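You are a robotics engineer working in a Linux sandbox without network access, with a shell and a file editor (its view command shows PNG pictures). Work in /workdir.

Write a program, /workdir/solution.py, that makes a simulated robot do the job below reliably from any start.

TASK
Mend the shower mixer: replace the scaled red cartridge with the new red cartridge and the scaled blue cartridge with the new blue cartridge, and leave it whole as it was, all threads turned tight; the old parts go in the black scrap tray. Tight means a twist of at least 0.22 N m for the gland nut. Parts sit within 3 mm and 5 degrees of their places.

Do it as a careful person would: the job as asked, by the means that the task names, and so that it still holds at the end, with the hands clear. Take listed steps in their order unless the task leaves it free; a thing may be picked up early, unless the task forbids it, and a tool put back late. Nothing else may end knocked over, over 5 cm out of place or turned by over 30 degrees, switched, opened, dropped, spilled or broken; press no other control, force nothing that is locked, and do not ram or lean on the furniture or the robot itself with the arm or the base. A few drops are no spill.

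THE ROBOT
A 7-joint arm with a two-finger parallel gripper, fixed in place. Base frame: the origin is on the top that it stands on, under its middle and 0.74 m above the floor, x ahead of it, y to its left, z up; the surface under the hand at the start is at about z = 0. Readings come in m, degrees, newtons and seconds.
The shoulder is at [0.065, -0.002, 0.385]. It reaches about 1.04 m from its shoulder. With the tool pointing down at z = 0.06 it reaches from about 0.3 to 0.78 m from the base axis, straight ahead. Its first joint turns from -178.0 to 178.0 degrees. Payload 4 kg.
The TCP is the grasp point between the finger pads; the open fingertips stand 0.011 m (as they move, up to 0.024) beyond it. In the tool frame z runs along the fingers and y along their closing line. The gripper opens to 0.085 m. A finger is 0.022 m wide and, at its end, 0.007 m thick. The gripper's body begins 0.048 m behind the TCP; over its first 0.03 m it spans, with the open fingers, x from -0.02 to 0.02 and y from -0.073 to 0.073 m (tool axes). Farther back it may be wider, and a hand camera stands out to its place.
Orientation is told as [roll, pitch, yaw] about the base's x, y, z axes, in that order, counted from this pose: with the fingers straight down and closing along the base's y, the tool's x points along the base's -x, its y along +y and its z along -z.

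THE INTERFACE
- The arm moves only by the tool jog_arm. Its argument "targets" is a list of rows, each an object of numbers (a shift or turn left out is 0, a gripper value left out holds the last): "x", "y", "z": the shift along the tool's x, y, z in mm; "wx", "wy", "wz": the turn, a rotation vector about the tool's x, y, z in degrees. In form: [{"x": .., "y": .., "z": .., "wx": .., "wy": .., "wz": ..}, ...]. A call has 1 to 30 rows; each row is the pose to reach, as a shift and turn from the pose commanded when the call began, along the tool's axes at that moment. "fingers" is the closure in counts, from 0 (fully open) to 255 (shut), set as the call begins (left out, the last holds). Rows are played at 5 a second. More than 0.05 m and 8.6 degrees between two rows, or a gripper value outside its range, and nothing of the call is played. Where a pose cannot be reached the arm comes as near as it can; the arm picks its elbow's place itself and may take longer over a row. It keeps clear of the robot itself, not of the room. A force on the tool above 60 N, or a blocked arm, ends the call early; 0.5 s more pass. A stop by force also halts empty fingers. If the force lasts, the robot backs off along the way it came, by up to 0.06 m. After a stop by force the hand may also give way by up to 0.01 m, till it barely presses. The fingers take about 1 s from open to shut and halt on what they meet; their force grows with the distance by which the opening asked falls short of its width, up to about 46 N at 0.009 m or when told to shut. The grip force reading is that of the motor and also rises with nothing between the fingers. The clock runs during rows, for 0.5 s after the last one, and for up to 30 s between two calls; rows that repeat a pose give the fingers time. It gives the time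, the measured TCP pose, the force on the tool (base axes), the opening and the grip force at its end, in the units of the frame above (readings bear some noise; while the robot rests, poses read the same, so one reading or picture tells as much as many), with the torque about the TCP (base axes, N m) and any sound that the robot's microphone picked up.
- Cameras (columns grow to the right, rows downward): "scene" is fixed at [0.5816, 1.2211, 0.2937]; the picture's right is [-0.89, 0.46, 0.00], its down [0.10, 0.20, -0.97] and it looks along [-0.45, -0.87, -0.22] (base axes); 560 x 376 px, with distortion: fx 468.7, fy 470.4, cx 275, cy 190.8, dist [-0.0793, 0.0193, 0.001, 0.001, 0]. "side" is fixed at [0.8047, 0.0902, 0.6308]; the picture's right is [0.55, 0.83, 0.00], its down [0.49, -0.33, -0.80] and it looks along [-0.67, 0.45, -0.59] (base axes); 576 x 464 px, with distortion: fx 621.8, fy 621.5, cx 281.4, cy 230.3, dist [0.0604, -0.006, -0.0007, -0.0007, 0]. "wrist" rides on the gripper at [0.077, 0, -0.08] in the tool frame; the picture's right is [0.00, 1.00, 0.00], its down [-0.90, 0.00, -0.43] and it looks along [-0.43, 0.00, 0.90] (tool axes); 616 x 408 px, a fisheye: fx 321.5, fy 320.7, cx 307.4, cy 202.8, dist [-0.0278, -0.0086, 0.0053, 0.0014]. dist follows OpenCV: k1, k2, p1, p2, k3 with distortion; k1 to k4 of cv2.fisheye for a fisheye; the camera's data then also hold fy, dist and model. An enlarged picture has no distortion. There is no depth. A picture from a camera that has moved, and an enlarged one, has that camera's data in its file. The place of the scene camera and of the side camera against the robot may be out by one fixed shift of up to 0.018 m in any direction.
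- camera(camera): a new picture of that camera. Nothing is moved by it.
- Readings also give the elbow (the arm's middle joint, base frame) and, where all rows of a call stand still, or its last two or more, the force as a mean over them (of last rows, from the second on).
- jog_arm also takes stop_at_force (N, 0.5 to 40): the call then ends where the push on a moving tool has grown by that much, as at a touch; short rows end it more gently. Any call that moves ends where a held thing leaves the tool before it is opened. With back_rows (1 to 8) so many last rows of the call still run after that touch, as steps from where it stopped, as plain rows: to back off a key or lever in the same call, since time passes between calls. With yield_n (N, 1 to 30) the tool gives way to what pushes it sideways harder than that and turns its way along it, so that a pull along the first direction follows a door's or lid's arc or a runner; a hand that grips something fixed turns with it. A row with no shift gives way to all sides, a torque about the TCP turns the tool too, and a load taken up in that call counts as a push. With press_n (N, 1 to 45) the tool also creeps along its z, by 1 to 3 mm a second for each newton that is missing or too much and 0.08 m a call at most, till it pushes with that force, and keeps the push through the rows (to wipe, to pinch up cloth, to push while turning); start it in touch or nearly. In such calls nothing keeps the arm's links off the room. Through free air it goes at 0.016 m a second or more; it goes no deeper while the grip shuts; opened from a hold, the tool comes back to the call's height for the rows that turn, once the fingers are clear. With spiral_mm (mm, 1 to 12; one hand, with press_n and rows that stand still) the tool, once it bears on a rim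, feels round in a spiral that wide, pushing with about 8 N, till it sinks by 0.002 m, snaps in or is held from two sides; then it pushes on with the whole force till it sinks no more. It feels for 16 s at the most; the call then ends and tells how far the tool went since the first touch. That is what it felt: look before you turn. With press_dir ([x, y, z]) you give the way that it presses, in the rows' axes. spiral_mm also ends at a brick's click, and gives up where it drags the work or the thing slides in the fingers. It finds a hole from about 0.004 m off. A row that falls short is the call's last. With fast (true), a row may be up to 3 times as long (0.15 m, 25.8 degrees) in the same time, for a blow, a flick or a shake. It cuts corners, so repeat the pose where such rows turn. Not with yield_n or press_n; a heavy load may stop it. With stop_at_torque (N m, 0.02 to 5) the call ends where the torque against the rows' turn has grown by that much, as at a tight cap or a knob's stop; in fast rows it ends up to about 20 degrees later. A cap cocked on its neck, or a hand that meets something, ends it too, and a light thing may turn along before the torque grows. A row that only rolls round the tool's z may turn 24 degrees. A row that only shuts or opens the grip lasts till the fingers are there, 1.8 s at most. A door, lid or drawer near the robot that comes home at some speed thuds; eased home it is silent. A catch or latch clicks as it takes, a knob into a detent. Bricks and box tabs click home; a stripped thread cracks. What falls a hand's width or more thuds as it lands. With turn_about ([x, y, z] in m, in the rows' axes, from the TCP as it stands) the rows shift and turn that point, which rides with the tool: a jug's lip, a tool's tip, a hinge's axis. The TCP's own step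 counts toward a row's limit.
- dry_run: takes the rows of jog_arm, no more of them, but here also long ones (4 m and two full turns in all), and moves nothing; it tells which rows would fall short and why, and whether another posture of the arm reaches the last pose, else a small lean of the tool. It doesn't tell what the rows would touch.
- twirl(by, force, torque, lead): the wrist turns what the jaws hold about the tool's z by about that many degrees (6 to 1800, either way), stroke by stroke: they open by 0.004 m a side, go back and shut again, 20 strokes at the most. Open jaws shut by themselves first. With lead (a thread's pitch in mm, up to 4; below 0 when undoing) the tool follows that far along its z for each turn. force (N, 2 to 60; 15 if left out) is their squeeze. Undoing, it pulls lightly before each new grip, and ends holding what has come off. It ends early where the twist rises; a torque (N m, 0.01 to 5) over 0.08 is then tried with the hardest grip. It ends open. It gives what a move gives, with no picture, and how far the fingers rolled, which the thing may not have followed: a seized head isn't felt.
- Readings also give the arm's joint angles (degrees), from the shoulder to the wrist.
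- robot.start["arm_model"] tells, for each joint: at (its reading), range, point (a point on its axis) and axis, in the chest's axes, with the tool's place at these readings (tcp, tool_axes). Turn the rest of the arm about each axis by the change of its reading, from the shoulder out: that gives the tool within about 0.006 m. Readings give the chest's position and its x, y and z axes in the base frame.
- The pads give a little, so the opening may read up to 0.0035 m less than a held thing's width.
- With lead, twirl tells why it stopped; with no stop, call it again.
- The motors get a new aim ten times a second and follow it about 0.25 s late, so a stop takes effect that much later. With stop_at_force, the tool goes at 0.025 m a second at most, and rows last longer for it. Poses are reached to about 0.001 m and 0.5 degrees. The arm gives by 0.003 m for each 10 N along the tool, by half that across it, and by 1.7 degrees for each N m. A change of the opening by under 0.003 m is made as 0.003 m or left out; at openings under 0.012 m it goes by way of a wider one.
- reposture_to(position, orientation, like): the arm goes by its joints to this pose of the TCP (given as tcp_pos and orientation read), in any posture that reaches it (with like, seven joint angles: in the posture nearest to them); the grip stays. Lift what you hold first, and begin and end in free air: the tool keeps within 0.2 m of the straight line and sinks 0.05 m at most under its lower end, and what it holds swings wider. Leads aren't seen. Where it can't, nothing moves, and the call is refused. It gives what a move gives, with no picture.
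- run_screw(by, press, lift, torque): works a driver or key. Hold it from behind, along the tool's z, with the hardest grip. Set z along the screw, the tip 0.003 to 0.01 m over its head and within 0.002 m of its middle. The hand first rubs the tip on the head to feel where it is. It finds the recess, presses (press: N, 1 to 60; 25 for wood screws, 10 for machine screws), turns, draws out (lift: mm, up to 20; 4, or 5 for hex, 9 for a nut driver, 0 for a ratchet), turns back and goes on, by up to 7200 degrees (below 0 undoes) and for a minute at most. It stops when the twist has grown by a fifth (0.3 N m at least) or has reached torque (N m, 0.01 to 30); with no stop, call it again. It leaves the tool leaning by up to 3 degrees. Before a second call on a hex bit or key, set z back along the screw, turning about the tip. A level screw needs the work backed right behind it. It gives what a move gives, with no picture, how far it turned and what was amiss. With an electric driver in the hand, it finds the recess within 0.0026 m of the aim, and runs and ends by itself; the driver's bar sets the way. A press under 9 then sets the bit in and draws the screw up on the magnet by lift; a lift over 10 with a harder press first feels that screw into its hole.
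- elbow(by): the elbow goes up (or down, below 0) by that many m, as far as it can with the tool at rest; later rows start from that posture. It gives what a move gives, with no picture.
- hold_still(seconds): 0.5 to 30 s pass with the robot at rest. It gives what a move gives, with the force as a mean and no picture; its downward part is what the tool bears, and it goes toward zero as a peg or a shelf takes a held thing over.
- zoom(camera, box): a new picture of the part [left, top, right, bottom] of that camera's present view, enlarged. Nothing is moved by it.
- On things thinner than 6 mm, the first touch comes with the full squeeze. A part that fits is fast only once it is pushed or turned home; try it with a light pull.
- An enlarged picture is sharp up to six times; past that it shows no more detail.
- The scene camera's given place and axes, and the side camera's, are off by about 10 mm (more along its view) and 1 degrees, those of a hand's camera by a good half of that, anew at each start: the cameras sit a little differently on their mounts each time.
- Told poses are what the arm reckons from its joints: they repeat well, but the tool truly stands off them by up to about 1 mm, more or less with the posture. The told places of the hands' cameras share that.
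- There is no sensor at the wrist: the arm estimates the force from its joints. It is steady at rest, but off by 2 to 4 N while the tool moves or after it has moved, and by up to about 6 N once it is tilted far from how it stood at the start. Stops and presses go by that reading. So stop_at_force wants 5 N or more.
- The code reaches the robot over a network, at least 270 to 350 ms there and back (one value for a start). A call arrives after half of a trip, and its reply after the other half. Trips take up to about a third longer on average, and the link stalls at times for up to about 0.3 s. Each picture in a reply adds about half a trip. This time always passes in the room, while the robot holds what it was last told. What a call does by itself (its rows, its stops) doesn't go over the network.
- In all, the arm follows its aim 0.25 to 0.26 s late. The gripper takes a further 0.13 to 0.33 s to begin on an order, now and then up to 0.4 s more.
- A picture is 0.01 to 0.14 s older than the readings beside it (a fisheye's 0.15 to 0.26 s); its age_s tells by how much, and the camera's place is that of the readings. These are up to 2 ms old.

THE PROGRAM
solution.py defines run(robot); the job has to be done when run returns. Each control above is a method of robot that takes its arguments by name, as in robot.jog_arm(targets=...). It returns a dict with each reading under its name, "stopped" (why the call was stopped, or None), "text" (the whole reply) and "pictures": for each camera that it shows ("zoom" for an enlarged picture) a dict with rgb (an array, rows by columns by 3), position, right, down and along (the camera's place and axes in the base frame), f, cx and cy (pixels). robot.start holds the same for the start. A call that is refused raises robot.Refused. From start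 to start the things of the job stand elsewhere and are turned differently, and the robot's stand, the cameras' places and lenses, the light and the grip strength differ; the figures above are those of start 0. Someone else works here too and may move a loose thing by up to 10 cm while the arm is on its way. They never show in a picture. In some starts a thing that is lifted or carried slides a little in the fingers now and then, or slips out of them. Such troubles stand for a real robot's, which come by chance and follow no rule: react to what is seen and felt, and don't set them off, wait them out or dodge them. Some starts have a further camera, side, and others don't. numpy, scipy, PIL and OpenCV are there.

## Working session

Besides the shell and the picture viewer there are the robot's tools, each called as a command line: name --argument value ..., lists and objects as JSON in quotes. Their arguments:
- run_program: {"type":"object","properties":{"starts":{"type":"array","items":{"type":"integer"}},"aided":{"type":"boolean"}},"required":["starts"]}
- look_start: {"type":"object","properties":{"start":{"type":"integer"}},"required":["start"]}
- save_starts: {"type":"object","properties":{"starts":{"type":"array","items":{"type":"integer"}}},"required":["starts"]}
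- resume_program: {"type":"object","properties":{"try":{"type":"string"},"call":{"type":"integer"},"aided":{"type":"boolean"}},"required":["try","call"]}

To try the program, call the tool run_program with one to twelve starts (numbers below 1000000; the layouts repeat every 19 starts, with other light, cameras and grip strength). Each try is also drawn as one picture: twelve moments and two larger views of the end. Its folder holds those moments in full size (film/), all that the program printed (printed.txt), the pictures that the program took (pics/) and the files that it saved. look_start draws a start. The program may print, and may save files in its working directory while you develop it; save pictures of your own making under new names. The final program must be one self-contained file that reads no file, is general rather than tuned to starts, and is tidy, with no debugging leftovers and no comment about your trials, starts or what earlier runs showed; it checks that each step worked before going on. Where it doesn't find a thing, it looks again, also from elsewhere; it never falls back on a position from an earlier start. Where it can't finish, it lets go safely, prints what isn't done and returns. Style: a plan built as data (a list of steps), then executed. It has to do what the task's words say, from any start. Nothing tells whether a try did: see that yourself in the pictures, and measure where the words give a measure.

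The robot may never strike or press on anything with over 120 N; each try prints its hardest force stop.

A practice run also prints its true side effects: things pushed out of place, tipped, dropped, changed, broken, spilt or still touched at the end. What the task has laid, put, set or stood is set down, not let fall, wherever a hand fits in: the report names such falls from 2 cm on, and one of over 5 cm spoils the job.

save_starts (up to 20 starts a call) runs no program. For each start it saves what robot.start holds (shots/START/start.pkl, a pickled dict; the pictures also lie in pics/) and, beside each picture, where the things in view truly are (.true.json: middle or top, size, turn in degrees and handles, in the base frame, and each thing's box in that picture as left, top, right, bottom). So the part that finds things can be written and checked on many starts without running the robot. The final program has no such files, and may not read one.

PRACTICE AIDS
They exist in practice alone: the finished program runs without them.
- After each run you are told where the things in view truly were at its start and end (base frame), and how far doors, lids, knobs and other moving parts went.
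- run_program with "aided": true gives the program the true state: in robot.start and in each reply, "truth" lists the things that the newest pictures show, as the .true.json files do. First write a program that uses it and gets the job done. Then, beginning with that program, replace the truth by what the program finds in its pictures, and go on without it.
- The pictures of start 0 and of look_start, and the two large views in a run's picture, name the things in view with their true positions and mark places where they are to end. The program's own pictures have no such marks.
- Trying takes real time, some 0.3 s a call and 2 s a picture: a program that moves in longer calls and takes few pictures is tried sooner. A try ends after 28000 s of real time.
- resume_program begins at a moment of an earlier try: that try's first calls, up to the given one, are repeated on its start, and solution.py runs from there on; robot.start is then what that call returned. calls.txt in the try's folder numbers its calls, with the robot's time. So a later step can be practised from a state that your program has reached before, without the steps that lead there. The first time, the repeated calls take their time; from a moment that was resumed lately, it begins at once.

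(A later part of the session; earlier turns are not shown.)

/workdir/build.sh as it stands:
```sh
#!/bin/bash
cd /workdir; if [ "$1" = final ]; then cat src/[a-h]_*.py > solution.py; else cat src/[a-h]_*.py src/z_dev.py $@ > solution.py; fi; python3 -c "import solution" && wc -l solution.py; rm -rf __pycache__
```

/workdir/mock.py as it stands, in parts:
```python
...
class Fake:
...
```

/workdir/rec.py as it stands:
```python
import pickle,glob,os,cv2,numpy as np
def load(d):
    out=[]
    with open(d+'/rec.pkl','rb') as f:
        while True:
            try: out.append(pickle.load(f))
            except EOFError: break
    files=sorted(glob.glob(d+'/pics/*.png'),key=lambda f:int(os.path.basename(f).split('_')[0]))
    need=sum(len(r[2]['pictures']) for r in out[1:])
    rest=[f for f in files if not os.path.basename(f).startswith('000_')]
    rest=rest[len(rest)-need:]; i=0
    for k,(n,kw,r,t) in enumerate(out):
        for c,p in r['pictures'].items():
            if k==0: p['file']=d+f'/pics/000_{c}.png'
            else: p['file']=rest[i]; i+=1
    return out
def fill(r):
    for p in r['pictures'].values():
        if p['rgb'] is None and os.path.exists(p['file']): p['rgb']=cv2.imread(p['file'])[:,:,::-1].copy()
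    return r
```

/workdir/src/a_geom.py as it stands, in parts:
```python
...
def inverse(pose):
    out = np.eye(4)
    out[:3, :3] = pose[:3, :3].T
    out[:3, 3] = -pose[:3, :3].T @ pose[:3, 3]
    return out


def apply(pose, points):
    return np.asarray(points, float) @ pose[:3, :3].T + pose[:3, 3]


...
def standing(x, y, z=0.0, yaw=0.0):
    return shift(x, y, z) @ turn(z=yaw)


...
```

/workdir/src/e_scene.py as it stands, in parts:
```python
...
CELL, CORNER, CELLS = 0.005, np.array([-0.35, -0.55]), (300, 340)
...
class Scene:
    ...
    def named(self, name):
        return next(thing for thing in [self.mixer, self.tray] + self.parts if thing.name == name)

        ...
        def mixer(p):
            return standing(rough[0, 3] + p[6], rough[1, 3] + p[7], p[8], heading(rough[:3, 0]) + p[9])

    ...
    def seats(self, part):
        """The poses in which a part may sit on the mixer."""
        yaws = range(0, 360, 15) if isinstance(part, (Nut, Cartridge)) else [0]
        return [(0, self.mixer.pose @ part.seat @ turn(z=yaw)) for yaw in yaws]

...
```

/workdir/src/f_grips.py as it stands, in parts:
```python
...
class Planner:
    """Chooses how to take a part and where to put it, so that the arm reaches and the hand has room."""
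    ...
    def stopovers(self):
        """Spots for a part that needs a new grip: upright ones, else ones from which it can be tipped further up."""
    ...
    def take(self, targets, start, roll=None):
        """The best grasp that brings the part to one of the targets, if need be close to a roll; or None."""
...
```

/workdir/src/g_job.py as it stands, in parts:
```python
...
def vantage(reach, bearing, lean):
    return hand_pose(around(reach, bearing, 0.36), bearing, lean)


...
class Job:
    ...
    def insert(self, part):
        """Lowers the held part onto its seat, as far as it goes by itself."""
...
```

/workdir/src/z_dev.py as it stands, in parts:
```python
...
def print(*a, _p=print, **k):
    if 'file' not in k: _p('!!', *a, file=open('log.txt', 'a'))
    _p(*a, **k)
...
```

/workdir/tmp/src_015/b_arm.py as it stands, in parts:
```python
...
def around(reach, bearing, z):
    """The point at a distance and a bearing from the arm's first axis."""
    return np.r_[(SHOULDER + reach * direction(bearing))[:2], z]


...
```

```bash
cd /workdir; cat src/f_grips.py; cat mock.py; cat src/y_drop.py src/z_dev.py
```

```text
# ---------------------------------------------------------------- grips and places

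MOST_LEAN, MOST_SLANT, LEAST_BITE, FINGERS_FIRST = 62, 0.45, 0.003, 0.008
HAND_BLOCKS = [((-0.038, 0.038), (-0.042, 0.042), (-0.1, -0.06)), ((-0.065, 0.045), (-0.045, 0.045), (-0.16, -0.088)),
               ((0.04, 0.1), (-0.035, 0.035), (-0.17, -0.072)), ((-0.05, 0.05), (-0.05, 0.05), (-0.33, -0.15))]


def hand_cloud(opening):
    """Points all over the hand, in the tool frame."""
    bodies = finger_hulls(opening) + [np.array(list(itertools.product(*block))) for block in HAND_BLOCKS]
    return np.unique(np.vstack([between(body) for body in bodies]).round(4), axis=0)


class Planner:
    """Chooses how to take a part and where to put it, so that the arm reaches and the hand has room."""

    def __init__(self, scene, part):
        self.scene, self.part = scene, part
        self.floor = np.maximum(scene.heights(part), BOARD_TOP * scene.wooden)
        self.margins = [ndimage.grey_dilation(self.floor, size) for size in (3, 5, 7)]
        self.cloud = hand_cloud(part.opening) + [0, 0, finger_reach(part.width) - finger_reach(part.opening)]

    def sunk(self, points):
        """By how much the deepest of some points lies in what is on the table."""
        return float((self.floor[cell_of(points)] + 0.0005 - points[:, 2]).max())

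    def bite(self, grip):
        """How deep the part's flanks lie between the pads; 0 where another piece of it would meet the hand."""
        x, y, z = apply(grip, self.part.shape.samples[:, :3]).T
        tip, half = finger_reach(self.part.width), self.part.width / 2
        inside = (np.abs(x) < 0.012) & (z < tip)
        if (inside & (np.abs(y) > half + 0.001) | (np.abs(x) < 0.04) & (z < -0.04)).any():
            return 0.0
        return tip - z[inside & (np.abs(y) > 0.99 * half)].min(initial=tip)

    def grasps(self, resting):
        """Poses of the hand on the part where it rests, each with the part's pose in that hand and a price."""
        part = self.part
        if resting[2, 2] > 0.8:
            poses = [resting]
            local = [hand_pose((x, 0, part.hold), yaw, lean)
                     for x in part.holds_at for yaw in part.facings for lean in range(-30, 31, 10)]
        else:
            spins = range(0, 180, part.symmetry or 20)
            level_y = heading(-resting[2, :2]) if not part.symmetry and resting[2, 2] > -0.999 else 0
            poses = [resting @ turn(z=level_y + spin) for spin in spins]
            local = [hand_pose((x, 0, z), yaw, lean) @ shift(z=-0.01)
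                     for x in part.holds_at for z in part.waists for yaw in (0, 180) for lean in range(-180, 180, 5)]
        foot = lowest(resting, part.shape.corners)
        tips = [(x, 0, finger_reach(part.width)) for x in (-0.012, 0.012)]
        fingers = self.cloud[self.cloud[:, 2] > 0]
        for pose, grasp in itertools.product(poses, local):
            hand = pose @ grasp
            if abs(hand[2, 1]) < MOST_SLANT and hand[2, 2] < -np.cos(np.radians(MOST_LEAN)):
                hand = raised(hand, max(0, foot + 0.0022 - lowest(hand, tips)))
                rise = max(0, self.sunk(apply(hand, fingers)) + 0.0001)
                hand = raised(hand, rise)
                grip = inverse(hand) @ pose
                bite = self.bite(grip)
                if bite > LEAST_BITE:
                    yield hand, grip, 100 * rise + 200 * max(0.007 - bite, 0)

    def cost(self, hand, pose):
        """What speaks against this pose of the hand with the part at that pose; infinite where it can't be."""
        lean, foot = angle(hand[:3, 2], -UP), lowest(pose, self.part.shape.corners)
        on_mixer = pose[2, 2] > 0.99 and foot > 0.03
        if abs(hand[2, 1]) > MOST_SLANT or lean > (self.part.lean if on_mixer else MOST_LEAN):
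            return np.inf
        if not reachable(hand) or not reachable(raised(hand, CRUISE - foot)):
            return np.inf
        points = apply(hand, self.cloud)
        if not on_mixer:
            points[:, 2] += np.clip(foot + 0.001 - points[:, 2].min(), 0, FINGERS_FIRST)
        if self.sunk(points) > 0:
            return np.inf
        cells = cell_of(points)
        stretch, bend, roll = posture(hand)
        by_leaflet = np.mean(self.scene.tall[cells] & (points[:, 2] < LEAFLET_TOP))
        cramped = 0 if on_mixer else sum((points[:, 2] < margin[cells]).any() for margin in self.margins)
        off_centre = abs((inverse(pose) @ hand)[0, 3])
        balked = sum(distance(hand, other) < 0.015 and abs(hand[:3, 1] @ other[:3, 1]) > 0.9
                     and angle(hand[:3, 2], other[:3, 2]) < 15 for other in self.scene.balked)
        return (0.7 * cramped + lean * (0.02 if hand[2, 0] >= 0 else 0.035) + 2 * abs(hand[2, 1]) + 15 * off_centre
                + 0.3 * (roll / 150) ** 2 + 20 * max(stretch - 0.69, 0) + 0.04 * max(28 - bend, 0)
                + (by_leaflet > 0) + 20 * by_leaflet + 3 * balked)

    def tipping(self, pose, grips, rest):
        """The least cost of taking the part from a pose and putting it down there on another of its sides."""
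        ends = [(0, standing(*pose[:2, 3], 0, yaw) @ rest) for yaw in range(0, 360, 45)]
        hands = [(pose @ inverse(grip), grip) for grip in grips]
        return self.cheapest([(self.cost(hand, pose), hand, grip) for hand, grip in hands], ends)[0]

    def stopovers(self):
        """Spots for a part that needs a new grip: upright ones, else ones from which it can be tipped further up."""
        part, found = self.part, self.scene.spots(self.part)
        for before, rest in zip(part.rests, part.rests[1:]):
            if part.pose[2, 2] < rest[2, 2] + 0.7:
                grips = [grip for hand, grip, _ in self.grasps(rest)
                         if abs(hand[2, 1]) < 0.01 and angle(grip[2, :3], -before[2, :3]) < MOST_LEAN]
                found += [(price + self.tipping(pose, grips, before) + 10 * (1 - rest[2, 2]), pose)
                          for price, pose in self.scene.spots(part, rest)[:160:2]]
        return sorted(found, key=lambda pair: pair[0])

    @staticmethod
    def detour(start, end):
        return 0.003 * abs(posture(start)[2] - posture(end)[2]) + distance(start, at_height(end, start[2, 3]))

    def place(self, grip, targets, start, bound=np.inf):
        """The least cost of bringing the part to one of the targets in this grip, and the hand's pose for it."""
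        best, back = (bound, None), inverse(grip)
        for price, pose in targets:
            if price >= best[0]:
                break
            cost = price + self.cost(pose @ back, pose)
            if cost < best[0]:
                best = min(best, (cost + self.detour(start, pose @ back), pose @ back), key=lambda pair: pair[0])
        return best

    def cheapest(self, options, targets):
        """The least total cost, and its grasp, of priced grasps that bring the part to one of the targets."""
        bound, best = np.inf, None
        for cost, hand, grip in sorted(options, key=lambda option: option[0]):
            if cost < bound:
                rest, end = self.place(grip, targets, hand, bound - cost) if targets is not None else (0, hand)
                if end is not None:
                    bound, best = cost + rest, (hand, grip)
        return bound, best

    def take(self, targets, start, roll=None):
        """The best grasp that brings the part to one of the targets, if need be close to a roll; or None."""
        options = []
        for hand, grip, price in self.grasps(self.part.pose):
            wish = self.detour(start, hand) if roll is None else 0.01 * abs(posture(hand)[2] - roll)
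            options.append((self.cost(hand, hand @ grip) + price + wish, hand, grip))
        return self.cheapest(options, targets)[1]


import sys,json,types
from dev import *
def layout(s):
    T={}
    for f in glob.glob(f'shots/{s}/pics/*.true.json'):
        d=json.load(open(f))
        for t in (d if isinstance(d,list) else d.get('things',d)): T[t['name']]=t
    return T
import pickle
class Fake:
    class Refused(Exception): pass
    def __init__(s,n,drop=0,seed=0):
        s.rng=np.random.default_rng(seed); s.drop=drop
        st=pickle.load(open(f'shots/{n}/start.pkl','rb')); s.start=st; a=Arm(s); s.pose=a.pose.copy(); s.gap=.085; s.t=0; s.calls=0; s.pics=0
        T={}
        for k in (n,n+19,n+38):
            if glob.glob(f'shots/{k}'): T.update(layout(k))
        s.T=T; s.w=w=Scene(); m=T['shower mixer body']; w.put(w.mixer,standing(*m['centre'][:2],0,m['yaw']))
        t=T['black scrap tray']; w.put(w.tray,standing(*t['top'][:2],0,t['yaw']))
        for c in ('new red cartridge','new blue cartridge'):
            t=T[c]; p=w.named(c)
            p.pose=standing(*t['centre'][:2],t['centre'][2]-.035) if t['tilt']<10 else standing(*t['centre'][:2],0,s.rng.uniform(0,360))@shift(-.035)@p.rests[1]
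        for p in w.parts:
            if isinstance(p,Nut): p.wound=1090; p.pose=p.pose@turn(z=s.rng.uniform(0,60))
        s.held=None; s.q7=st['joint angles'][6]; s.tz=0; s.fz=0; s.worst=[9,9,0]; s.dl=s.q7+wrap(polar(s.pose)[3]-s.q7)
    def reply(s,stopped=None,heard=''):
        R=s.pose[:3,:3]@np.diag([-1.,1,-1])
        return dict(tcp_pos=s.pose[:3,3].round(4),orientation=Rotation.from_matrix(R).as_euler('xyz',degrees=True).round(1),finger_gap=s.gap,grasp_force=45*bool(s.held),force=[0,0,s.fz],torque=[0,0,s.tz],stopped=stopped,text='left the tool' if stopped=='slipped' else '',heard=heard,**{'joint angles':[0]*6+[s.q7]})
    def hold_still(s,seconds): return s.reply()
    def elbow(s,by): return s.reply()
    def support(s,p):
        seat=s.w.mixer.pose@p.seat
        if np.linalg.norm((seat-p.pose)[:2,3])<.003: return seat[2,3]+(p.stop if isinstance(p,Nut) else 0),True
        if (np.abs(apply(inverse(s.w.tray.pose),p.place)[:2])<.05).all(): return .004,False
        return 0,False
    def jog_arm(s,targets,fingers=None,fast=False,stop_at_force=None,stop_at_torque=None,**k):
        s.calls+=1; s.t+=.9; assert 1<=len(targets)<=30; heard=''
        if fingers is not None:
            want=.085*(1-fingers/255)
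            if want>s.gap: 
                if s.held:
                    p=s.held; z,seat=s.support(p); h=lowest(p.pose,p.shape.corners)-z
                    if h>.002: print('   released',p.name,'from',round(h,4))
                    p.fitted=seat
                s.held=None; s.gap=want
            elif not s.held:
                s.gap=want
                for p in s.w.parts:
                    c=apply(inverse(s.pose)@p.pose,[(x,0,z) for x in p.holds_at for z in np.linspace(0,p.shape.corners[:,2].max(),80)])
                    if want<p.width and ((np.abs(c[:,0])<.011)&(np.abs(c[:,1])<.005)&(c[:,2]<finger_reach(p.width))&(c[:,2]>-.012)).sum()>=4:
                        if not s.held or p.width>s.held.width: s.held=p
                if s.held: s.gap=s.held.width; s.g=inverse(s.pose)@s.held.pose
            if targets==[{}]: s.t+=.7
        start=getattr(s,'cmd',s.pose); prev=start
        for r in targets:
            P=start@shift(*[r.get(a,0)/1000 for a in 'xyz'])@turn(*[r.get(a,0) for a in('wx','wy','wz')])
            d=untwist(inverse(prev)@P); rot=np.linalg.norm(d[3:]); pure=np.linalg.norm(d[3:5])<.01
            assert np.linalg.norm(d[:3])<(.15 if fast else .05) and rot<(25.8 if fast else 24 if pure else 8.6),(d,fast)
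            s.t+=max(.2,np.linalg.norm(d[:3])/.025 if stop_at_force else 0); prev=P
            st,b,ro=posture(P); s.dl+=wrap(polar(P)[3]-s.dl)
            if s.calls>3 and (st>.7305 or abs(ro)>165): print('   FAR',round(st,4),round(ro),np.round(P[:3,3],3),round(angle(P[:3,2],-UP)),[x.name for x in __import__('traceback').extract_stack()][-7:-2])
            if s.calls>3:
                s.worst=[min(s.worst[0],round(.735-st,3)),min(s.worst[1],round(b)),max(s.worst[2],round(abs(ro)),round(abs(s.dl)))]
            s.q7=s.dl+wrap(ro-s.dl); s.pose=s.cmd=P; s.fz=0
            p=s.held
            if p:
                p.pose=P@s.g
                if isinstance(p,Nut) and p.fitted and (p.wound>0 or d[5]>1):
                    p.wound+=d[5]; s.tz=max(0,p.wound-1087)*.09
                    if stop_at_torque and d[5]>0 and s.tz>stop_at_torque: 
                        back=p.wound-1085; p.wound=1085; s.pose=s.cmd=P@turn(z=-back); s.tz=0; return s.reply('torque')
                    continue
                z,seat=s.support(p); h=lowest(p.pose,p.shape.corners)-z
                if h>.004: p.fitted=False
                if h<0:
                    s.pose=raised(P,-h); p.pose=s.pose@s.g; s.fz=-h*2400
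                    if isinstance(p,Handle) and seat and s.fz>20: heard='snap'
                    if stop_at_force and s.fz>stop_at_force: s.cmd=s.pose; return s.reply('force')
                if fast and s.rng.random()<s.drop*(1+6*isinstance(p,Plate)*p.upright):
                    rest=p.rests[s.rng.integers(len(p.rests))] if not isinstance(p,Plate) else p.rests[2]
                    while True:
                        q=p.place[:2]+s.rng.normal(0,.1,2)
                        if all(np.linalg.norm(q-o.place[:2])>(.16 if o is s.w.mixer or isinstance(o,(Plate,Tray)) or isinstance(p,Plate) else .08) for o in s.w.known(p)) and .3<radius(q)<.8 and -15<azimuth(q)<88: break
                    p.pose=standing(*q,0,s.rng.uniform(0,360))@rest; s.held=None; s.gap=0; print('   DROP',p.name,fmt(p.pose),round(radius(q),2),round(azimuth(q))); return s.reply('slipped')
            if fast:
                pts=apply(P,hand_cloud(s.gap)[::5]) 
                if pts[:,2].min()<.125 and abs(d[0])+abs(d[1])>.01 and np.linalg.norm((P-start)[:2,3])>.02: print('   low',round(pts[:,2].min(),3))
        return s.reply(heard=heard)
class F:
    good=True; sure=True; score=1; weight=1; count=100
    def __init__(s,p): s.pose=p.copy()
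def play(n,drop=0,seed=0):
    r=Fake(n,drop,seed); w=r.w
    def look(j):
        r.pics+=1; r.t+=.6
        if j.held: j.held.pose=j.arm.pose@j.grip
        return types.SimpleNamespace(hand=j.arm.pose)
    Job.look=look; Job.look_closer=lambda j,v,*a:[v]
    def true(t):
        p=w.named(t.name).pose
        return F(p)
    Scene.track=lambda s,t,v:true(t); Scene.discover=lambda s,t,v,**k:true(t); Scene.pin_down=lambda s,t,v:true(t); Scene.refine=lambda s,t,p,v:true(t); Scene.settle=lambda s,t,v:true(t) if w.named(t.name).fitted else types.SimpleNamespace(good=False,sure=False,score=0,weight=0,pose=t.seat); Scene.in_hand=lambda s,t,v:true(t)
    Scene.calibrate=lambda s,v:0; Scene.learn_table=lambda s,v:0; Scene.is_bare=lambda *a:True
    def mg(s,v):
        c=s.cells.reshape(*CELLS,3); m=w.mixer.pose; l=apply(inverse(m),c); s.bare=(l[...,1]>-.2)&(l[...,1]<.2)&(np.abs(l[...,0])<.5)
        L=r.T.get('mixer leaflet')
        if L: s.tall=np.linalg.norm(c[...,:2]-L['centre'][:2],axis=2)<.12; s.bare&=~s.tall
    Scene.map_ground=mg
    sd=Job.set_down
    def set_down(j,*a,**k):
        p=j.held; sd(j,*a,**k)
        if V or not p.upright: print('     down',p.name,fmt(p.pose),'lean',round(angle(j.arm.aim[:3,2],-UP)))
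    Job.set_down=set_down
    t0=time.time(); run(r); Job.set_down=sd
    print(n,'t',round(r.t),'calls',r.calls,'pics',r.pics,'cpu',round(time.time()-t0),'worst',r.worst,[p.name for p in w.parts if p.fitted!=(not p.name.startswith('scaled'))])
V=False
Scene.either_way=None
if __name__=='__main__':
    V='v' in sys.argv[1]; drop=float(sys.argv[2])
    for n in sys.argv[3:]: play(int(n)%19,drop,int(n))


_play = Arm.play
def _play2(arm, poses, **k):
    job = _S.get('job'); rng = _S.setdefault('rng', np.random.default_rng(int(abs(_S['r'].start['pictures']['wrist']['rgb'].astype(int).sum()))))
    done = _S.setdefault('dropped', {})
    if job and job.held and k.get('fast') and len(poses) > 3 and np.linalg.norm((poses[-1] - arm.aim)[:2, 3]) > 0.05 and done.get(job.held.name, 0) < _MOST and rng.random() < _RATE:
        done[job.held.name] = done.get(job.held.name, 0) + 1
        moving = [i for i, p in enumerate(poses) if np.linalg.norm((p - arm.aim)[:2, 3]) > 0.002]
        n = int(rng.integers(max(moving[0] - 1, 0), len(poses)))
        if n: _play(arm, poses[:n], **k)
        _P('  DROP', job.held.name, _fmt(arm.aim @ job.grip), 'in mixer frame', _mm(apply(inverse(job.scene.mixer.pose), (arm.aim @ job.grip)[:3, 3]), 0))
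        _play(arm, poses[n:n + 3], fast=True, fingers=counts(arm.gap + 0.006))
        arm.grip(0)
        raise Trouble('dropped on purpose')
    return _play(arm, poses, **k)
Arm.play = _play2
_RATE, _MOST = 0.6, 1


import pickle as _pickle, time as _time, traceback as _tb
_S = {}
def _P(*a):
    with open('log.txt', 'a') as f: print(*a, file=f)
def _mm(v, n=1): return np.round(np.asarray(v) * 1000, n).tolist()
def _fmt(p): return f"{_mm(p[:3,3])} y{heading(p[:3,0] if abs(p[2,2])>.9 else p[:3,2]):.1f} t{angle(p[:3,2],UP):.1f}"
class _Rec:
    def __init__(s, robot):
        s._r = robot; s.start = robot.start; s.Refused = robot.Refused; s._f = open('rec.pkl', 'wb'); s._t = _time.time(); s.n = 0; s.t = 0; s.truth = []
        s._put('start', {}, robot.start)
    def _put(s, name, kw, r):
        d = dict(r); d.pop('arm_model', None)
        d['pictures'] = {k: {a: (b if a != 'rgb' else None) for a, b in p.items()} for k, p in r.get('pictures', {}).items()}
        _pickle.dump((name, kw, d, _time.time() - s._t), s._f); s._f.flush()
        s.t = r.get('t', s.t)
        if name == 'camera': s.truth = r.get('truth', [])
        if r.get('heard'): _P('    heard', r['heard'])
    def __getattr__(s, name):
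        def call(**kw):
            r = getattr(s._r, name)(**kw); s.n += 1; s._put(name, kw, r); s.last = r
            return r
        return call
def _wrap(cls, name, after):
    f = cls.__dict__[name]; static = isinstance(f, staticmethod); f = f.__func__ if static else f
    def g(*a, **k):
        t0 = _time.process_time(); before = None
        for x in a[:2]:
            if isinstance(x, Thing) and x.pose is not None: before = x.pose.copy()
        r = f(*a, **k); after(a, k, r, before, _time.process_time() - t0); return r
    setattr(cls, name, staticmethod(g) if static else g)
def _truth(thing, pose):
    key = {'mixer': 'shower', 'scrap tray': 'tray'}.get(thing.name, thing.name.replace(' handle', ' topped').replace('red gland', 'gland').replace('blue gland', 'gland'))
    mid = apply(pose, (0, 0, .004 if 'tray' in key else thing.shape.corners[:, 2].max() / 2))
    d = [mid - np.array(t.get('centre', t.get('top'))) for t in _S['r'].truth if key in t['name']]
    return 'err ' + str(_mm(min(d, key=np.linalg.norm))) if d else ''
def _fit(tag):
    def after(a, k, r, before, dt):
        thing = [x for x in a[:2] if isinstance(x, Thing)][0]
        if r is None: return _P(f"    {tag} {thing.name}: none cpu{dt:.0f}")
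        d = '' if before is None else f"d{_mm((r.pose - before)[:3, 3])} r{np.round(rotvec(r.pose @ inverse(before)), 1).tolist()}"
        _P(f"    {tag} #{_S['r'].n} {thing.name}: s{r.score:.2f} w{r.weight:.2f} n{r.count} {_fmt(r.pose)} {d} {_truth(thing, r.pose)} cpu{dt:.0f}")
    return after
for _n in ('track', 'discover', 'settle', 'in_hand', 'pin_down'): _wrap(Scene, _n, _fit(_n))
def _arm(tag):
    def after(a, k, r, before, dt):
        s = a[0]; q = s.reply
        _P(f"  {tag} #{_S['r'].n} {_mm(a[1][:3, 3]) if tag == 'feel' else np.round(a[1], 1)} -> {r} p{_mm(s.pose[:3,3])} roll{polar(s.pose)[3]:.0f} lean{angle(s.pose[:3,2],-UP):.1f} F{q['force']} Tz{s.twist} gap{s.gap}")
    return after
for _n in ('feel', 'roll'): _wrap(Arm, _n, _arm(_n))
_wrap(Arm, 'play', lambda a, k, r, b, dt: _P('  SPIRAL', a[0].reply['text'][:420].replace('\n', ' ')) if 'press_n' in k else _P('  STOP', a[0].reply['stopped']) if r and 'fast' in k else None)
_wrap(Scene, 'calibrate', lambda a, k, r, b, dt: _P('    calibrate', r, np.round(untwist(a[0].mount.error) * [1e3, 1e3, 1e3, 1, 1, 1], 2).tolist(), _fmt(a[0].mixer.pose)))
_wrap(Scene, 'is_bare', lambda a, k, r, b, dt: _P('    bare', r, _fmt(a[3])))
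def _looked(a, k, r, b, dt):
    _P(f"  look #{_S['r'].n} t{_S['r'].t} p{_mm(r.hand[:3,3],0)} roll{polar(r.hand)[3]:.0f} lean{angle(r.hand[:3,2],-UP):.0f}")
    st = _state(a[0]); st['maps'] = dict(table_colour=a[0].scene.table_colour)
    with open('looks.pkl', 'ab') as f: _pickle.dump(st, f)
_wrap(Job, 'look', _looked)
_wrap(Job, 'examine', lambda a, k, r, b, dt: _P('  EXAMINED', a[1].name, *([f's{r.score:.2f} w{r.weight:.2f} n{r.count}', _fmt(r.pose)] if r else ['NONE']), [{k: v for k, v in t.items() if k in ('centre', 'tilt', 'yaw')} for t in _S['r'].truth if a[1].name.split()[-1] in t['name'] and (a[1].name.replace(' handle', ' topped')[:8] in t['name'] or 'nut' in t['name'])]))
_wrap(Job, 'press_home', lambda a, k, r, b, dt: _P('  pressed', _mm(a[0].arm.pose[2, 3] - a[2][2, 3])))
_attempt, _recover = Job.attempt, Job.recover
def _state(job):
    s = job.scene
    return dict(mount=s.mount.error, maps={k: getattr(s, k) for k in ('bare', 'wooden', 'paper', 'tall', 'table_colour')}, held=job.held and job.held.name, grip=job.grip, aim=job.arm.aim, n=_S['r'].n,
                things={t.name: {k: v for k, v in t.__dict__.items() if k in ('pose', 'fitted', 'scrapped', 'wound', 'last_seen')} for t in [s.mixer, s.tray] + s.parts})
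def _attempt2(job, action, name):
    _P(f"== {action} {name} #{_S['r'].n} t{_S['r'].t} real{_time.time() - _S['r']._t:.0f}")
    _S['job'] = job
    _S.setdefault('states', []).append((action, name, copy.deepcopy(_state(job))))
    import gzip
    with gzip.open('states.pkl.gz', 'wb') as f: _pickle.dump(_S['states'], f)
    return _attempt(job, action, name)
Job.attempt = _attempt2
def print(*a, _p=print, **k):
    if 'file' not in k: _p('!!', *a, file=open('log.txt', 'a'))
    _p(*a, **k)
_run = run
def run(robot):
    _S.clear(); _S['r'] = _Rec(robot)
    try: _run(_S['r'])
    except Exception: _P(_tb.format_exc()); raise
    _P('END', _S['r'].t, round(_time.time() - _S['r']._t))
```

```bash
cd /workdir; sed -n 1,270p src/g_job.py
```

```text
# ---------------------------------------------------------------- the job

ROLL_LIMIT, TIGHT, NEARLY_DOWN = 150, 0.38, 1020
SURVEY = [(0.57, bearing, 22) for bearing in (80, 54, 27, 0)]
FARTHER = ([(0.72, bearing, 35) for bearing in (85, 62, 38, 14, -10)]
           + [(0.42, bearing, 0) for bearing in (80, 50, 20, -10)])


def vantage(reach, bearing, lean):
    return hand_pose(around(reach, bearing, 0.36), bearing, lean)


def facing(point, roll, height):
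    """A pose of the hand that points at a place on the table from a height, as upright as the arm's reach allows."""
    bearing = np.clip(azimuth(point), -40, 88)
    poses = (standing(*around(reach, bearing, 0), bearing) @ turn(y=-lean) @ hand_pose((0, 0, height), roll)
             for reach in np.arange(max(radius(point), 0.37), 0.3, -0.02) for lean in (0, 12, 24))
    return next(pose for pose in poses if reachable(pose) and reachable(raised(pose, 0.02)))


def towards(pose, height):
    """The pose, raised to nearly that height as far as the arm reaches."""
    while pose[2, 3] < height - 0.05 and reachable(raised(pose, 0.03)):
        pose = raised(pose, 0.03)
    return pose


class Job:
    """The steps of the plan; each one looks before it acts and raises Trouble unless it has worked."""

    def __init__(self, robot):
        self.robot, self.arm, self.scene = robot, Arm(robot), Scene()
        self.held = self.grip = None
        self.overview, self.idle_twists = [], []

    # ------------------------------------------------------------ looking

    def look(self):
        if self.held:
            self.held.pose = self.arm.pose @ self.grip
        picture = self.robot.camera(camera="wrist")["pictures"]["wrist"]
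        return View(picture, self.arm.pose, self.arm.gap, self.scene.mount)

    def look_closer(self, view, *things):
        """The view and, where they fill only a small part of it, an enlarged one of some things."""
        pixels = view.project(np.vstack([apply(thing.pose, thing.shape.corners) for thing in things]))
        size = np.array(view.clear.shape[::-1])
        low, high = np.clip(pixels.min(axis=0) - 20, 0, size), np.clip(pixels.max(axis=0) + 20, 0, size)
        if not 40 < (high - low).min() <= (high - low).max() < 0.75 * size.min():
            return [view]
        picture = self.robot.zoom(camera="wrist", box=[int(edge) for edge in (*low, *high)])["pictures"]["zoom"]
        return [view, View(picture, view.hand, view.gap, self.scene.mount)]

    def look_around(self, point, height):
        """Three views from above a point, each from another side."""
        if self.scene.tall[cell_of(facing(point, 0, height)[:2, 3] + polygon(24, 0.12))].any():
            height = LEAFLET_TOP + 0.05
        views = []
        for roll in (-110, 0, 110) if self.arm.joints[6] < 0 else (110, 0, -110):
            self.travel(facing(point, roll, height))
            views.append(self.look())
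        return views

    def examine(self, part, point):
        """The best fit of a part in close views round a point; where that lies aside, round its own place."""
        for _ in range(2):
            views = self.look_around(point, 0.25 if isinstance(part, Plate) else 0.2)
            for thing in self.scene.known(*(other for other in self.scene.parts if other.fitted)):
                fit = self.scene.refine(thing, thing.pose, views)
                if fit.sure:
                    self.scene.put(thing, fit.pose)
            fit = self.scene.pin_down(part, views)
            if not fit.good or np.linalg.norm((fit.pose[:3, 3] - point)[:2]) < 0.13:
                return fit
            point = fit.pose[:3, 3]
        return None

    def sightings(self, thing):
        """Fits of a thing from ever more places: where it was last, then from high up over the whole table."""
        vantages, small = [vantage(*place) for place in SURVEY + FARTHER], isinstance(thing, Part)
        if thing.last_seen is not None:
            vantages.sort(key=lambda pose: np.linalg.norm((pose[:3, 3] - thing.last_seen)[:2]))
            if small:
                yield self.examine(thing, thing.last_seen)
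        for pose in vantages:
            self.travel(pose)
            fit = self.scene.discover(thing, [self.look()])
            if fit and fit.good:
                yield self.examine(thing, fit.pose[:3, 3]) if small else fit

    def hunt(self, thing):
        """Takes the first sure sighting of a thing, else the best one."""
        self.scene.forget(thing)
        fits = []
        for fit in filter(lambda fit: fit and fit.good, self.sightings(thing)):
            fits.append(fit)
            if fit.sure or thing.last_seen is not None and np.linalg.norm(fit.pose[:3, 3] - thing.last_seen) < 0.003:
                fits = [fit]
                break
        if not fits:
            raise Trouble(f"the {thing.name} is nowhere in sight")
        self.scene.put(thing, max(fits, key=lambda fit: fit.weight).pose)
        thing.fitted = isinstance(thing, Part) and self.scene.on_stem(thing, thing.entry)

    def locate(self, thing, view):
        """Takes a thing's pose from a view, else hunts for it; tells whether it is where the view was aimed."""
        scene = self.scene
        if thing.fitted and not self.locate(scene.mixer, view):
            return False
        fit = scene.settle(thing, [view]) if thing.fitted else scene.track(thing, view)
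        if not (fit.sure or isinstance(thing, Part)):
            fit = max(filter(None, [fit, scene.discover(thing, [view])]), key=lambda fit: fit.weight)
        if fit.sure or fit.good and (thing.fitted or not isinstance(thing, Part)):
            scene.put(thing, fit.pose)
            return True
        before = thing.pose
        self.hunt(thing)
        return distance(before, thing.pose) < 0.003

    def check_grip(self, views):
        """Takes from the views how the held part sits in the fingers now."""
        fit = self.scene.in_hand(self.held, views)
        if fit.good:
            self.held.pose, self.grip = fit.pose, inverse(views[0].hand) @ fit.pose

    # ------------------------------------------------------------ moving

    def aloft(self, hand):
        """The hand's pose, raised so that neither it nor its load can touch the things on the table."""
        low = lowest(hand, hand_cloud(0.04))
        if self.held:
            low = min(low, lowest(hand @ self.grip, self.held.shape.corners))
        return raised(hand, max(0, self.scene.ceiling(self.held) - low))

    def travel(self, goal):
        """Up, across and down to a pose; an empty hand opens on the way."""
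        start = self.aloft(self.arm.aim)
        start, end = towards(start, goal[2, 3]), towards(goal, start[2, 3])
        self.arm.move(start, end, goal, **({} if self.held else {"fingers": counts(FULL_OPENING)}))
        self.arm.raise_elbow()

    def lift(self):
        """Straight up until the hand is clear of the work; tells whether something holds it back."""
        return self.arm.feel(self.aloft(self.arm.aim), self.held.pull if self.held else 15)

    def approach(self, choose, observe, offset=np.eye(4)):
        """Hovers over the hand's pose that is chosen, until a look from there leaves the choice as it is."""
        seen_from = None
        for _ in range(7):
            hand, grip = choose()
            hover = self.aloft(hand)
            lookouts = (at_height(hover @ aside, hover[2, 3]) for aside in (offset, inverse(offset)))
            lookout = next(filter(reachable, lookouts), hover)
            if (seen_from is not None and distance(seen_from, lookout) < 0.015
                    and angle(seen_from[:3, 0], hand[:3, 0]) < 40):
                if np.abs(untwist(inverse(self.arm.aim) @ hover) * [1, 1, 1, 0.001, 0.001, 0.001]).max() > 0.002:
                    self.travel(hover)
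                return hand, grip
            self.travel(lookout)
            seen_from = lookout if observe(self.look(), hand @ grip) else None
        raise Trouble("the scene keeps changing")

    def close_on(self, part):
        self.arm.grip(0)
        if not part.width - 0.004 < self.arm.gap < part.width + 0.008:
            raise Trouble(f"the fingers missed the {part.name}")

    def check_held(self):
        if self.arm.gap < self.held.width - 0.004:
            raise Trouble(f"the {self.held.name} slipped")

    def let_go(self):
        self.held = None
        self.arm.grip(self.arm.gap + 0.016)
        self.arm.move(self.aloft(self.arm.aim))
        self.arm.grip(FULL_OPENING)

    def grasp(self, part, targets, roll=None):
        """Closes the fingers on a part in a way that suits one of the targets, else a stopover."""
        seated = part.fitted

        def choose():
            if part.fitted != seated:
                raise Trouble(f"the {part.name} is not where it was")
            planner, start = Planner(self.scene, part), self.arm.aim
            choice = planner.take(targets(), start, roll) or planner.take(planner.stopovers(), start, roll)
            if not choice:
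                self.scene.forget(part)
                raise Trouble(f"there is no way to take the {part.name}")
            return choice

        hand, grip = self.approach(choose, lambda view, _: self.locate(part, view))
        self.scene.balked.append(hand)
        self.arm.feel(hand, gentle=0.004, fingers=counts(part.opening))
        if self.arm.pose[2, 3] > hand[2, 3] + 0.0025:
            raise Trouble(f"something is in the way of the {part.name}")
        x, _, z = (inverse(self.arm.pose) @ hand)[:3, 3]
        self.close_on(part)
        self.scene.balked.clear()
        self.grip = shift(x, 0, z) @ grip

    def pick_up(self, part, targets):
        self.grasp(part, targets, -ROLL_LIMIT if isinstance(part, Nut) and part.fitted else None)
        start, seated = self.arm.aim, part.fitted
        if seated and isinstance(part, Nut):
            self.work_loose(part)
        if isinstance(part, Handle):
            part.snapped = False
        self.held, part.fitted, part.scrapped = part, False, False
        if self.lift():
            self.check_held()
            self.arm.feel(at_height(self.arm.aim, start[2, 3]))
            self.held, part.fitted = None, seated
            raise Trouble(f"the {part.name} did not come along")

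    def bring(self, part, targets):
        """Gets a part into the hand in a grip that suits one of the targets."""
        for _ in range(4):
            if self.held is not part:
                self.pick_up(part, targets)
            if Planner(self.scene, part).place(self.grip, targets(), self.arm.aim)[1] is not None:
                return
            self.set_aside()
        raise Trouble(f"no grip on the {part.name} suits its place")

    def carry(self, targets, observe, offset=np.eye(4)):
        """Hovers with the held part over one of the targets; gives the hand's pose that puts it there."""
        def choose():
            hand = Planner(self.scene, self.held).place(self.grip, targets(), self.arm.aim)[1]
            if hand is None:
                raise Trouble(f"the {self.held.name} can't be put down in this grip")
            return hand, self.grip

        return self.approach(choose, observe, offset)[0]

    def set_down(self, targets, into=None):
        """Stands the held part on the table or into the tray, and sees that it is there."""
        part = self.held

        def observe(view, pose):
            self.check_grip([view])
            return self.locate(into, view) if into else self.scene.is_bare(view, part, pose)

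        hand = self.carry(targets, observe)
        self.arm.feel(raised(hand, -0.01), gentle=0.016)
        self.check_held()
        if self.arm.pose[2, 3] > hand[2, 3] + FINGERS_FIRST + 0.003:
            self.scene.bare[cell_of((hand @ self.grip)[:3, 3])] = False
            raise Trouble(f"something is under the {part.name}")
        part.pose = hand @ self.grip
        self.let_go()
        view = self.look()
        if into:
            self.locate(into, view)
        self.locate(part, view)

    def set_aside(self):
        self.set_down(lambda: Planner(self.scene, self.held).stopovers())

    def insert(self, part):
        """Lowers the held part onto its seat, as far as it goes by itself."""
        def observe(view, _):
            if not self.locate(self.scene.mixer, view):
                return False
            self.check_grip(self.look_closer(view, part))
            return True

        offset = shift(y=0.07) if isinstance(part, Plate) else shift(x=-0.03)
        hand = self.carry(lambda: self.scene.seats(part), observe, offset)
        if self.arm.feel(raised(hand, part.entry + 0.004)):
```

```bash
cd /workdir; sed -n 270,520p src/g_job.py
```

```text
        if self.arm.feel(raised(hand, part.entry + 0.004)):
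            raise Trouble(f"the {part.name} was stopped above its seat")
        self.arm.reconcile()
        line, self.arm.heard = hand, ""
        for tries_left in (2, 1, 0):
            self.arm.feel(at_height(line, hand[2, 3] - 0.007), step=0.003, gentle=0.016 + part.stop)
            self.check_held()
            height = self.arm.pose[2, 3] - hand[2, 3]
            if height < -0.0045:
                raise Trouble(f"the {part.name} has missed its seat")
            if height < part.stop + 0.0025:
                return hand
            if tries_left:
                self.arm.play([self.arm.aim] * 2, press_n=8, spiral_mm=2, press_dir=list(-self.arm.aim[2, :3]))
                line = self.arm.aim
        raise Trouble(f"the {part.name} does not go on")

    def press_home(self, handle, hand):
        """Pushes a handle down in small steps until it snaps onto its stem."""
        while "snap" not in self.arm.heard and self.arm.push < 45 and self.arm.aim[2, 3] > hand[2, 3] - 0.022:
            self.arm.play([raised(self.arm.aim, -0.0025)])
        handle.snapped = "snap" in self.arm.heard or abs(self.arm.pose[2, 3] - hand[2, 3]) < 0.0015
        self.arm.play([at_height(self.arm.aim, self.arm.pose[2, 3])])
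        if not handle.snapped:
            raise Trouble(f"the {handle.name} did not snap on")

    def stroke(self, nut, degrees, torque):
        """Turns the gripped nut clockwise by up to so much, with a new grip where the wrist has run out.

        Tells whether the twist has stopped it."""
        sense = np.sign(degrees)
        room = ROLL_LIMIT + sense * polar(self.arm.aim)[3]
        if room < 20:
            back = 60 * ((2 * ROLL_LIMIT + 10 - room) // 60)
            self.arm.grip(nut.opening)
            if self.arm.roll(-sense * back, step=22):
                raise Trouble(self.arm.reply["stopped"])
            self.close_on(nut)
            room += back
        self.idle_twists.append(self.arm.twist)
        before = polar(self.arm.aim)[3]
        step = 3 if sense > 0 and nut.wound > NEARLY_DOWN - 1 else 15
        stopped = self.arm.roll(sense * min(abs(degrees), room), PITCH, step, stop_at_torque=torque)
        nut.wound += before - polar(self.arm.aim)[3]
        nut.pose = self.arm.aim @ self.grip
        if not stopped:
            self.idle_twists.append(self.arm.twist)
        return stopped

    def work_loose(self, nut):
        """Unscrews the gripped nut until a light pull lifts it; a thread that has only just caught is run in first."""
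        for _ in range(14):
            if nut.wound > 1:
                if self.stroke(nut, -nut.wound, 0.7) and nut.wound < 400:
                    nut.wound = 0
                continue
            start = self.arm.aim
            if not self.arm.feel(raised(start, 0.006), step=0.002):
                return
            self.arm.play([start])
            self.stroke(nut, 70, TIGHT)
            nut.wound = 240
        raise Trouble(f"the {nut.name} does not come off")

    def pull_tight(self):
        """Turns on in small steps; tells whether the twist then shows the nut to be tight."""
        idle, twists = np.median(self.idle_twists), []
        for _ in range(10):
            self.arm.roll(1.5)
            twists.append(self.arm.twist - idle)
            if len(twists) > 1 and min(twists[-2:]) >= TIGHT:
                return True
        return np.mean(twists[-5:]) >= 0.8 * TIGHT

    def recover(self):
        """Takes stock after a mishap and gets the hand clear of the work."""
        self.arm.read(self.robot.hold_still(seconds=0.5))
        part = self.held
        if part and self.arm.gap < part.width - 0.004:
            part.pose, self.held = self.arm.pose @ self.grip, None
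            self.scene.forget(part)
        if not self.held and self.arm.gap > 0.005 and self.arm.reply["grasp_force"] > 10:
            self.arm.grip(self.arm.gap + 0.016)
        self.lift()

    # ------------------------------------------------------------ the steps

    def survey(self, mixer):
        """Finds the mixer, learns from it how the camera sits, and maps the table."""
        self.arm.move(at_height(self.arm.aim, 0.38))
        self.overview = []
        for place in SURVEY if azimuth(self.arm.aim[:3, 3]) > 40 else SURVEY[::-1]:
            self.travel(vantage(*place))
            self.overview.append(self.look())
        fit = self.scene.discover(mixer, self.overview, together=False)
        if fit and fit.good:
            self.scene.put(mixer, fit.pose)
        else:
            self.hunt(mixer)
        self.overview += self.look_around(mixer.place, 0.17)
        self.scene.calibrate(self.overview)
        if self.scene.calibrate(self.overview) > 1.5:
            raise Trouble("the views of the mixer do not agree")
        self.scene.learn_table(self.overview)

    def find(self, thing):
        fit = self.scene.discover(thing, self.overview)
        if fit and fit.good:
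            self.scene.put(thing, fit.pose)
        else:
            self.hunt(thing)

    def map_table(self, _):
        for view in self.overview:
            self.scene.map_ground(view)

    def remove(self, part):
        """Takes a part off the mixer and stands it on the table."""
        def targets():
            return self.scene.spots(part)

        self.bring(part, targets)
        self.set_down(targets)

    def scrap(self, part):
        def targets():
            return self.scene.tray_spots(part)

        if self.held is part or not self.scene.in_tray(part):
            self.bring(part, targets)
            self.set_down(targets, self.scene.tray)
        part.scrapped = self.scene.in_tray(part)
        if not part.scrapped:
            raise Trouble(f"the {part.name} is not in the tray")

    def fit(self, part):
        play = part.stop if isinstance(part, Nut) else 0
        if not self.scene.is_home(part, play):
            self.bring(part, lambda: self.scene.seats(part))
            hand = self.insert(part)
            if isinstance(part, Handle):
                self.press_home(part, hand)
            if isinstance(part, Nut):
                part.wound = 0
            part.pose, part.fitted = raised(hand, play) @ self.grip, True
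            self.let_go()
        self.locate(part, self.look())
        if not self.scene.is_home(part, play):
            raise Trouble(f"the {part.name} is not in its place")

    def tighten(self, nut):
        """Screws a nut down, slowly at the end, until it is tight; takes it off for a new start if it won't be."""
        if not self.scene.is_home(nut, nut.stop):
            self.fit(nut)
        self.grasp(nut, lambda: None, ROLL_LIMIT)
        self.idle_twists, tight = [self.arm.twist], False
        for _ in range(14):
            left = NEARLY_DOWN - nut.wound
            tight = self.stroke(nut, left if left > 1 else 90, TIGHT) and self.pull_tight()
            if tight:
                break
        self.let_go()
        self.locate(nut, self.look())
        if not (tight and self.scene.is_home(nut)):
            self.remove(nut)
            raise Trouble(f"the {nut.name} did not come tight on its seat")

    def inspect(self, thing):
        """Sees that the outer parts are on the mixer, or that the old ones are in the tray."""
        self.travel(facing(thing.place, 0, 0.2))
        view = self.look()
        if thing is self.scene.tray:
            seen = [thing] + [part for part in self.scene.parts if part.name.startswith("scaled")]
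        else:
            seen = [part for part in self.scene.parts if isinstance(part, (Handle, Plate))]
        for other in seen:
            self.locate(other, view)
            if other.name.startswith("scaled"):
                self.scrap(other)
            elif other is not thing and not self.scene.is_home(other):
                raise Trouble(f"the {other.name} is not in its place")

    def attempt(self, action, name):
        """Does a step, with a few new tries after a mishap; tells whether it is done."""
        thing = self.scene.named(name)
        for count in range(8):
            try:
                if self.held and count % 3 == 2:
                    self.set_aside()
                if thing.pose is None and thing.last_seen is not None:
                    self.hunt(thing)
                getattr(self, action)(thing)
                return True
            except (Trouble, self.robot.Refused) as trouble:
                print(f"{action} {name}: {trouble}")
            with contextlib.suppress(Trouble, self.robot.Refused):
                self.recover()
        return False

    def withdraw(self):
        """Puts down what is in the hand, if need be just where it is, and takes the hand up and away."""
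        for last_try in (False, False, True):
            with contextlib.suppress(Trouble, self.robot.Refused):
                self.recover()
                if self.held and last_try:
                    self.arm.feel(at_height(self.arm.aim, 0.02))
                    self.let_go()
                if self.held:
                    self.set_aside()
                self.travel(vantage(0.5, np.clip(azimuth(self.arm.aim[:3, 3]), 0, 80), 0))
                return


PLAN = [
    ("survey", "mixer"),
    ("find", "scrap tray"),
    ("map_table", "mixer"),
    ("find", "new red cartridge"),
    ("find", "new blue cartridge"),
    ("remove", "red handle"),
    ("remove", "blue handle"),
    ("remove", "cover plate"),
    ("remove", "red gland nut"),
    ("scrap", "scaled red cartridge"),
    ("fit", "new red cartridge"),
    ("fit", "red gland nut"),
    ("tighten", "red gland nut"),
    ("remove", "blue gland nut"),
    ("scrap", "scaled blue cartridge"),
    ("fit", "new blue cartridge"),
    ("fit", "blue gland nut"),
    ("tighten", "blue gland nut"),
    ("fit", "cover plate"),
    ("fit", "red handle"),
    ("fit", "blue handle"),
    ("inspect", "scrap tray"),
    ("inspect", "mixer"),
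]


def run(robot):
    job = Job(robot)
    left = list(PLAN)
    while left and job.attempt(*left[0]):
        left.pop(0)
    job.withdraw()
    print("Not done: " + "; ".join(" ".join(step) for step in left) if left else "The mixer is mended.")
```

```bash
cd /workdir; cat dev.py | head -60; ./build.sh; cat > tmp/n1.py <<'E'
import sys; sys.path.insert(0,'/workdir')
from mock import *
def scene_for(n):
    r=Fake(n); w=r.w
    c=w.cells.reshape(*CELLS,3); l=apply(inverse(w.mixer.pose),c); w.bare=(l[...,1]>-.2)&(l[...,1]<.2)&(np.abs(l[...,0])<.5)
    L=r.T.get('mixer leaflet')
    if L: w.tall=np.linalg.norm(c[...,:2]-L['centre'][:2],axis=2)<.12; w.bare&=~w.tall
    return w
if __name__=='__main__':
    w=scene_for(0)
    start=vantage(.5,45,0)
    for name,k in (('red gland nut',1),('red gland nut',2),('new red cartridge',1),('red handle',1),('red handle',2)):
        p=w.named(name); p.fitted=False; old=p.pose
        print(name,k)
        for rad in (.26,.3,.34,.4,.5,.6,.68,.74,.8,.85):
            row=''
            for yaw in range(0,360,30):
                q=around(rad,0,0); p.pose=standing(*q[:2],0,yaw)@p.rests[k]
                P=Planner(w,p)
                a=P.take(None,start)
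                b=a and P.take(w.seats(p),start)
                c=a and not b and P.take(P.stopovers(),start)
                row+='D' if b else 's' if c else '-' if a else 'X'
            print('  ',rad,row,flush=True)
        p.pose=old
E
timeout 560 python3 -u tmp/n1.py
```

```text
import numpy as np,time,glob,sys
exec(''.join(open(f).read() for f in sorted(glob.glob('src/[a-h]_*.py'))),globals())
import rec; np.set_printoptions(suppress=True,linewidth=160)
def views(run,mount):
    R=rec.load(run); a=Arm.__new__(Arm); a.heard=""; out=[]; truth=[]
    for n,kw,r,t in R:
        if 'tcp_pos' in r: a.read(r)
        for c,p in r['pictures'].items():
            if c in('wrist','zoom'):
                rec.fill(r); v=View(p,a.pose.copy(),a.gap,mount); v.file=p['file']
                if c=='wrist': truth=r.get('truth',[])
                v.truth=truth; v.zoom=c=='zoom'; out.append(v)
    return out
def draw(v,items,scale=2,fits=()):
    im=cv2.resize(v.rgb[:,:,::-1].astype(np.uint8),None,fx=scale,fy=scale,interpolation=cv2.INTER_CUBIC)
    cs,_=cv2.findContours(v.clear.astype(np.uint8),cv2.RETR_LIST,cv2.CHAIN_APPROX_NONE)
    cv2.drawContours(im,[(c*scale).astype(np.int32) for c in cs],-1,(255,0,255),1)
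    for t in items:
        o=Outline(v,t.shape,t.pose,t.pose,[x for x in items if x is not t and not isinstance(x,Tray)])
        if len(o)==0: continue
        m,s=o.match(2)
        for p,mm,ss in zip(o.pixels,m,s):
            q=(p+.5)*scale-.5
            cv2.circle(im,(int(q[0]*16),int(q[1]*16)),12,(0,255,0) if ss>.5 and abs(mm)<1 else (0,255,255) if ss>.5 else (0,0,255),-1,cv2.LINE_AA,4)
    return im
def groundmap(sc):
    im=np.zeros(CELLS+(3,),np.uint8); im[sc.paper]=(160,160,160); im[sc.wooden]=(40,60,90); im[sc.bare]=(60,160,60); im[sc.tall]=(255,255,255)
    for t in sc.known():
        for s in t.shape.solids:
            i,j=cell_of(apply(t.pose,s.corners)); cv2.fillConvexPoly(im,cv2.convexHull(np.c_[j,i].astype(np.int32)),(0,140,255))
    return im[::-1,::-1].copy()
def tr(truth,name):
    for t in truth:
        if name in t['name']: return t
def fmt(p): return f"{np.round(p[:3,3]*1000,1)} yaw {heading(p[:3,0] if p[2,2]>.9 else p[:3,2]):.1f} tilt {angle(p[:3,2],UP):.1f}"
import gzip,pickle
def restore(st):
    sc=Scene(); sc.mount.error=st['mount']
    for k,v in st['maps'].items(): setattr(sc,k,v)
    for n,d in st['things'].items(): sc.named(n).__dict__.update(d)
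    return sc
def looks(run):
    out=[]
    with open(run+'/looks.pkl','rb') as f:
        while True:
            try: out.append(pickle.load(f))
            except EOFError: return out
def states(run): return pickle.load(gzip.open(run+'/states.pkl.gz'))
1840 solution.py
red gland nut 1
   0.26 XXXXXXXXXXXX
   0.3 XXXXXXXXXXXX
   0.34 XXXXXXXXXXXX
   0.4 XXXXXXXXXXXX
   0.5 XXXXXXXXXXXX
   0.6 XXXXXXXXXXXX
   0.68 XXXXXXXXXXXX
   0.74 XXXXXXXXXXXX
   0.8 XXXXXXXXXXXX
   0.85 XXXXXXXXXXXX
red gland nut 2
   0.26 XXXXXXXXXXXX
   0.3 XXXXXXXXXXXX
   0.34 XXXXXXXXXXXX
   0.4 XXXXXXXXXXXX
   0.5 XXXXXXXXXXXX
   0.6 XXXXXXXXXXXX
   0.68 XXXXXXXXXXXX
   0.74 XXXXXXXXXXXX
   0.8 XXXXXXXXXXXX
   0.85 XXXXXXXXXXXX
new red cartridge 1
   0.26 ssssssssssss
   0.3 ssssssssssss
   0.34 ssssssssssss
   0.4 ssssssssssss
   0.5 ssssssssssss
   0.6 ssssssssssss
   0.68 ssssssssssss
   0.74 sssXsssssXss
   0.8 ssXXsssssXXs
   0.85 ssXXXsssXXXs
red handle 1
   0.26 ssssssssssss
   0.3 ssssssssssss
   0.34 ssssssssssss
   0.4 ssssssssssss
   0.5 ssssssssssss
   0.6 ssssssssssss
   0.68 ssssssssssss
   0.74 sssXsssssXss
   0.8 ssXXsssssXXs
   0.85 ssXXXsssXXXs
red handle 2
   0.26 ssssssssssss
   0.3 ssssssssssss
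   0.34 ssssssssssss
   0.4 ssssssssssss
   0.5 ssssssssssss
   0.6 ssssssssssss
```

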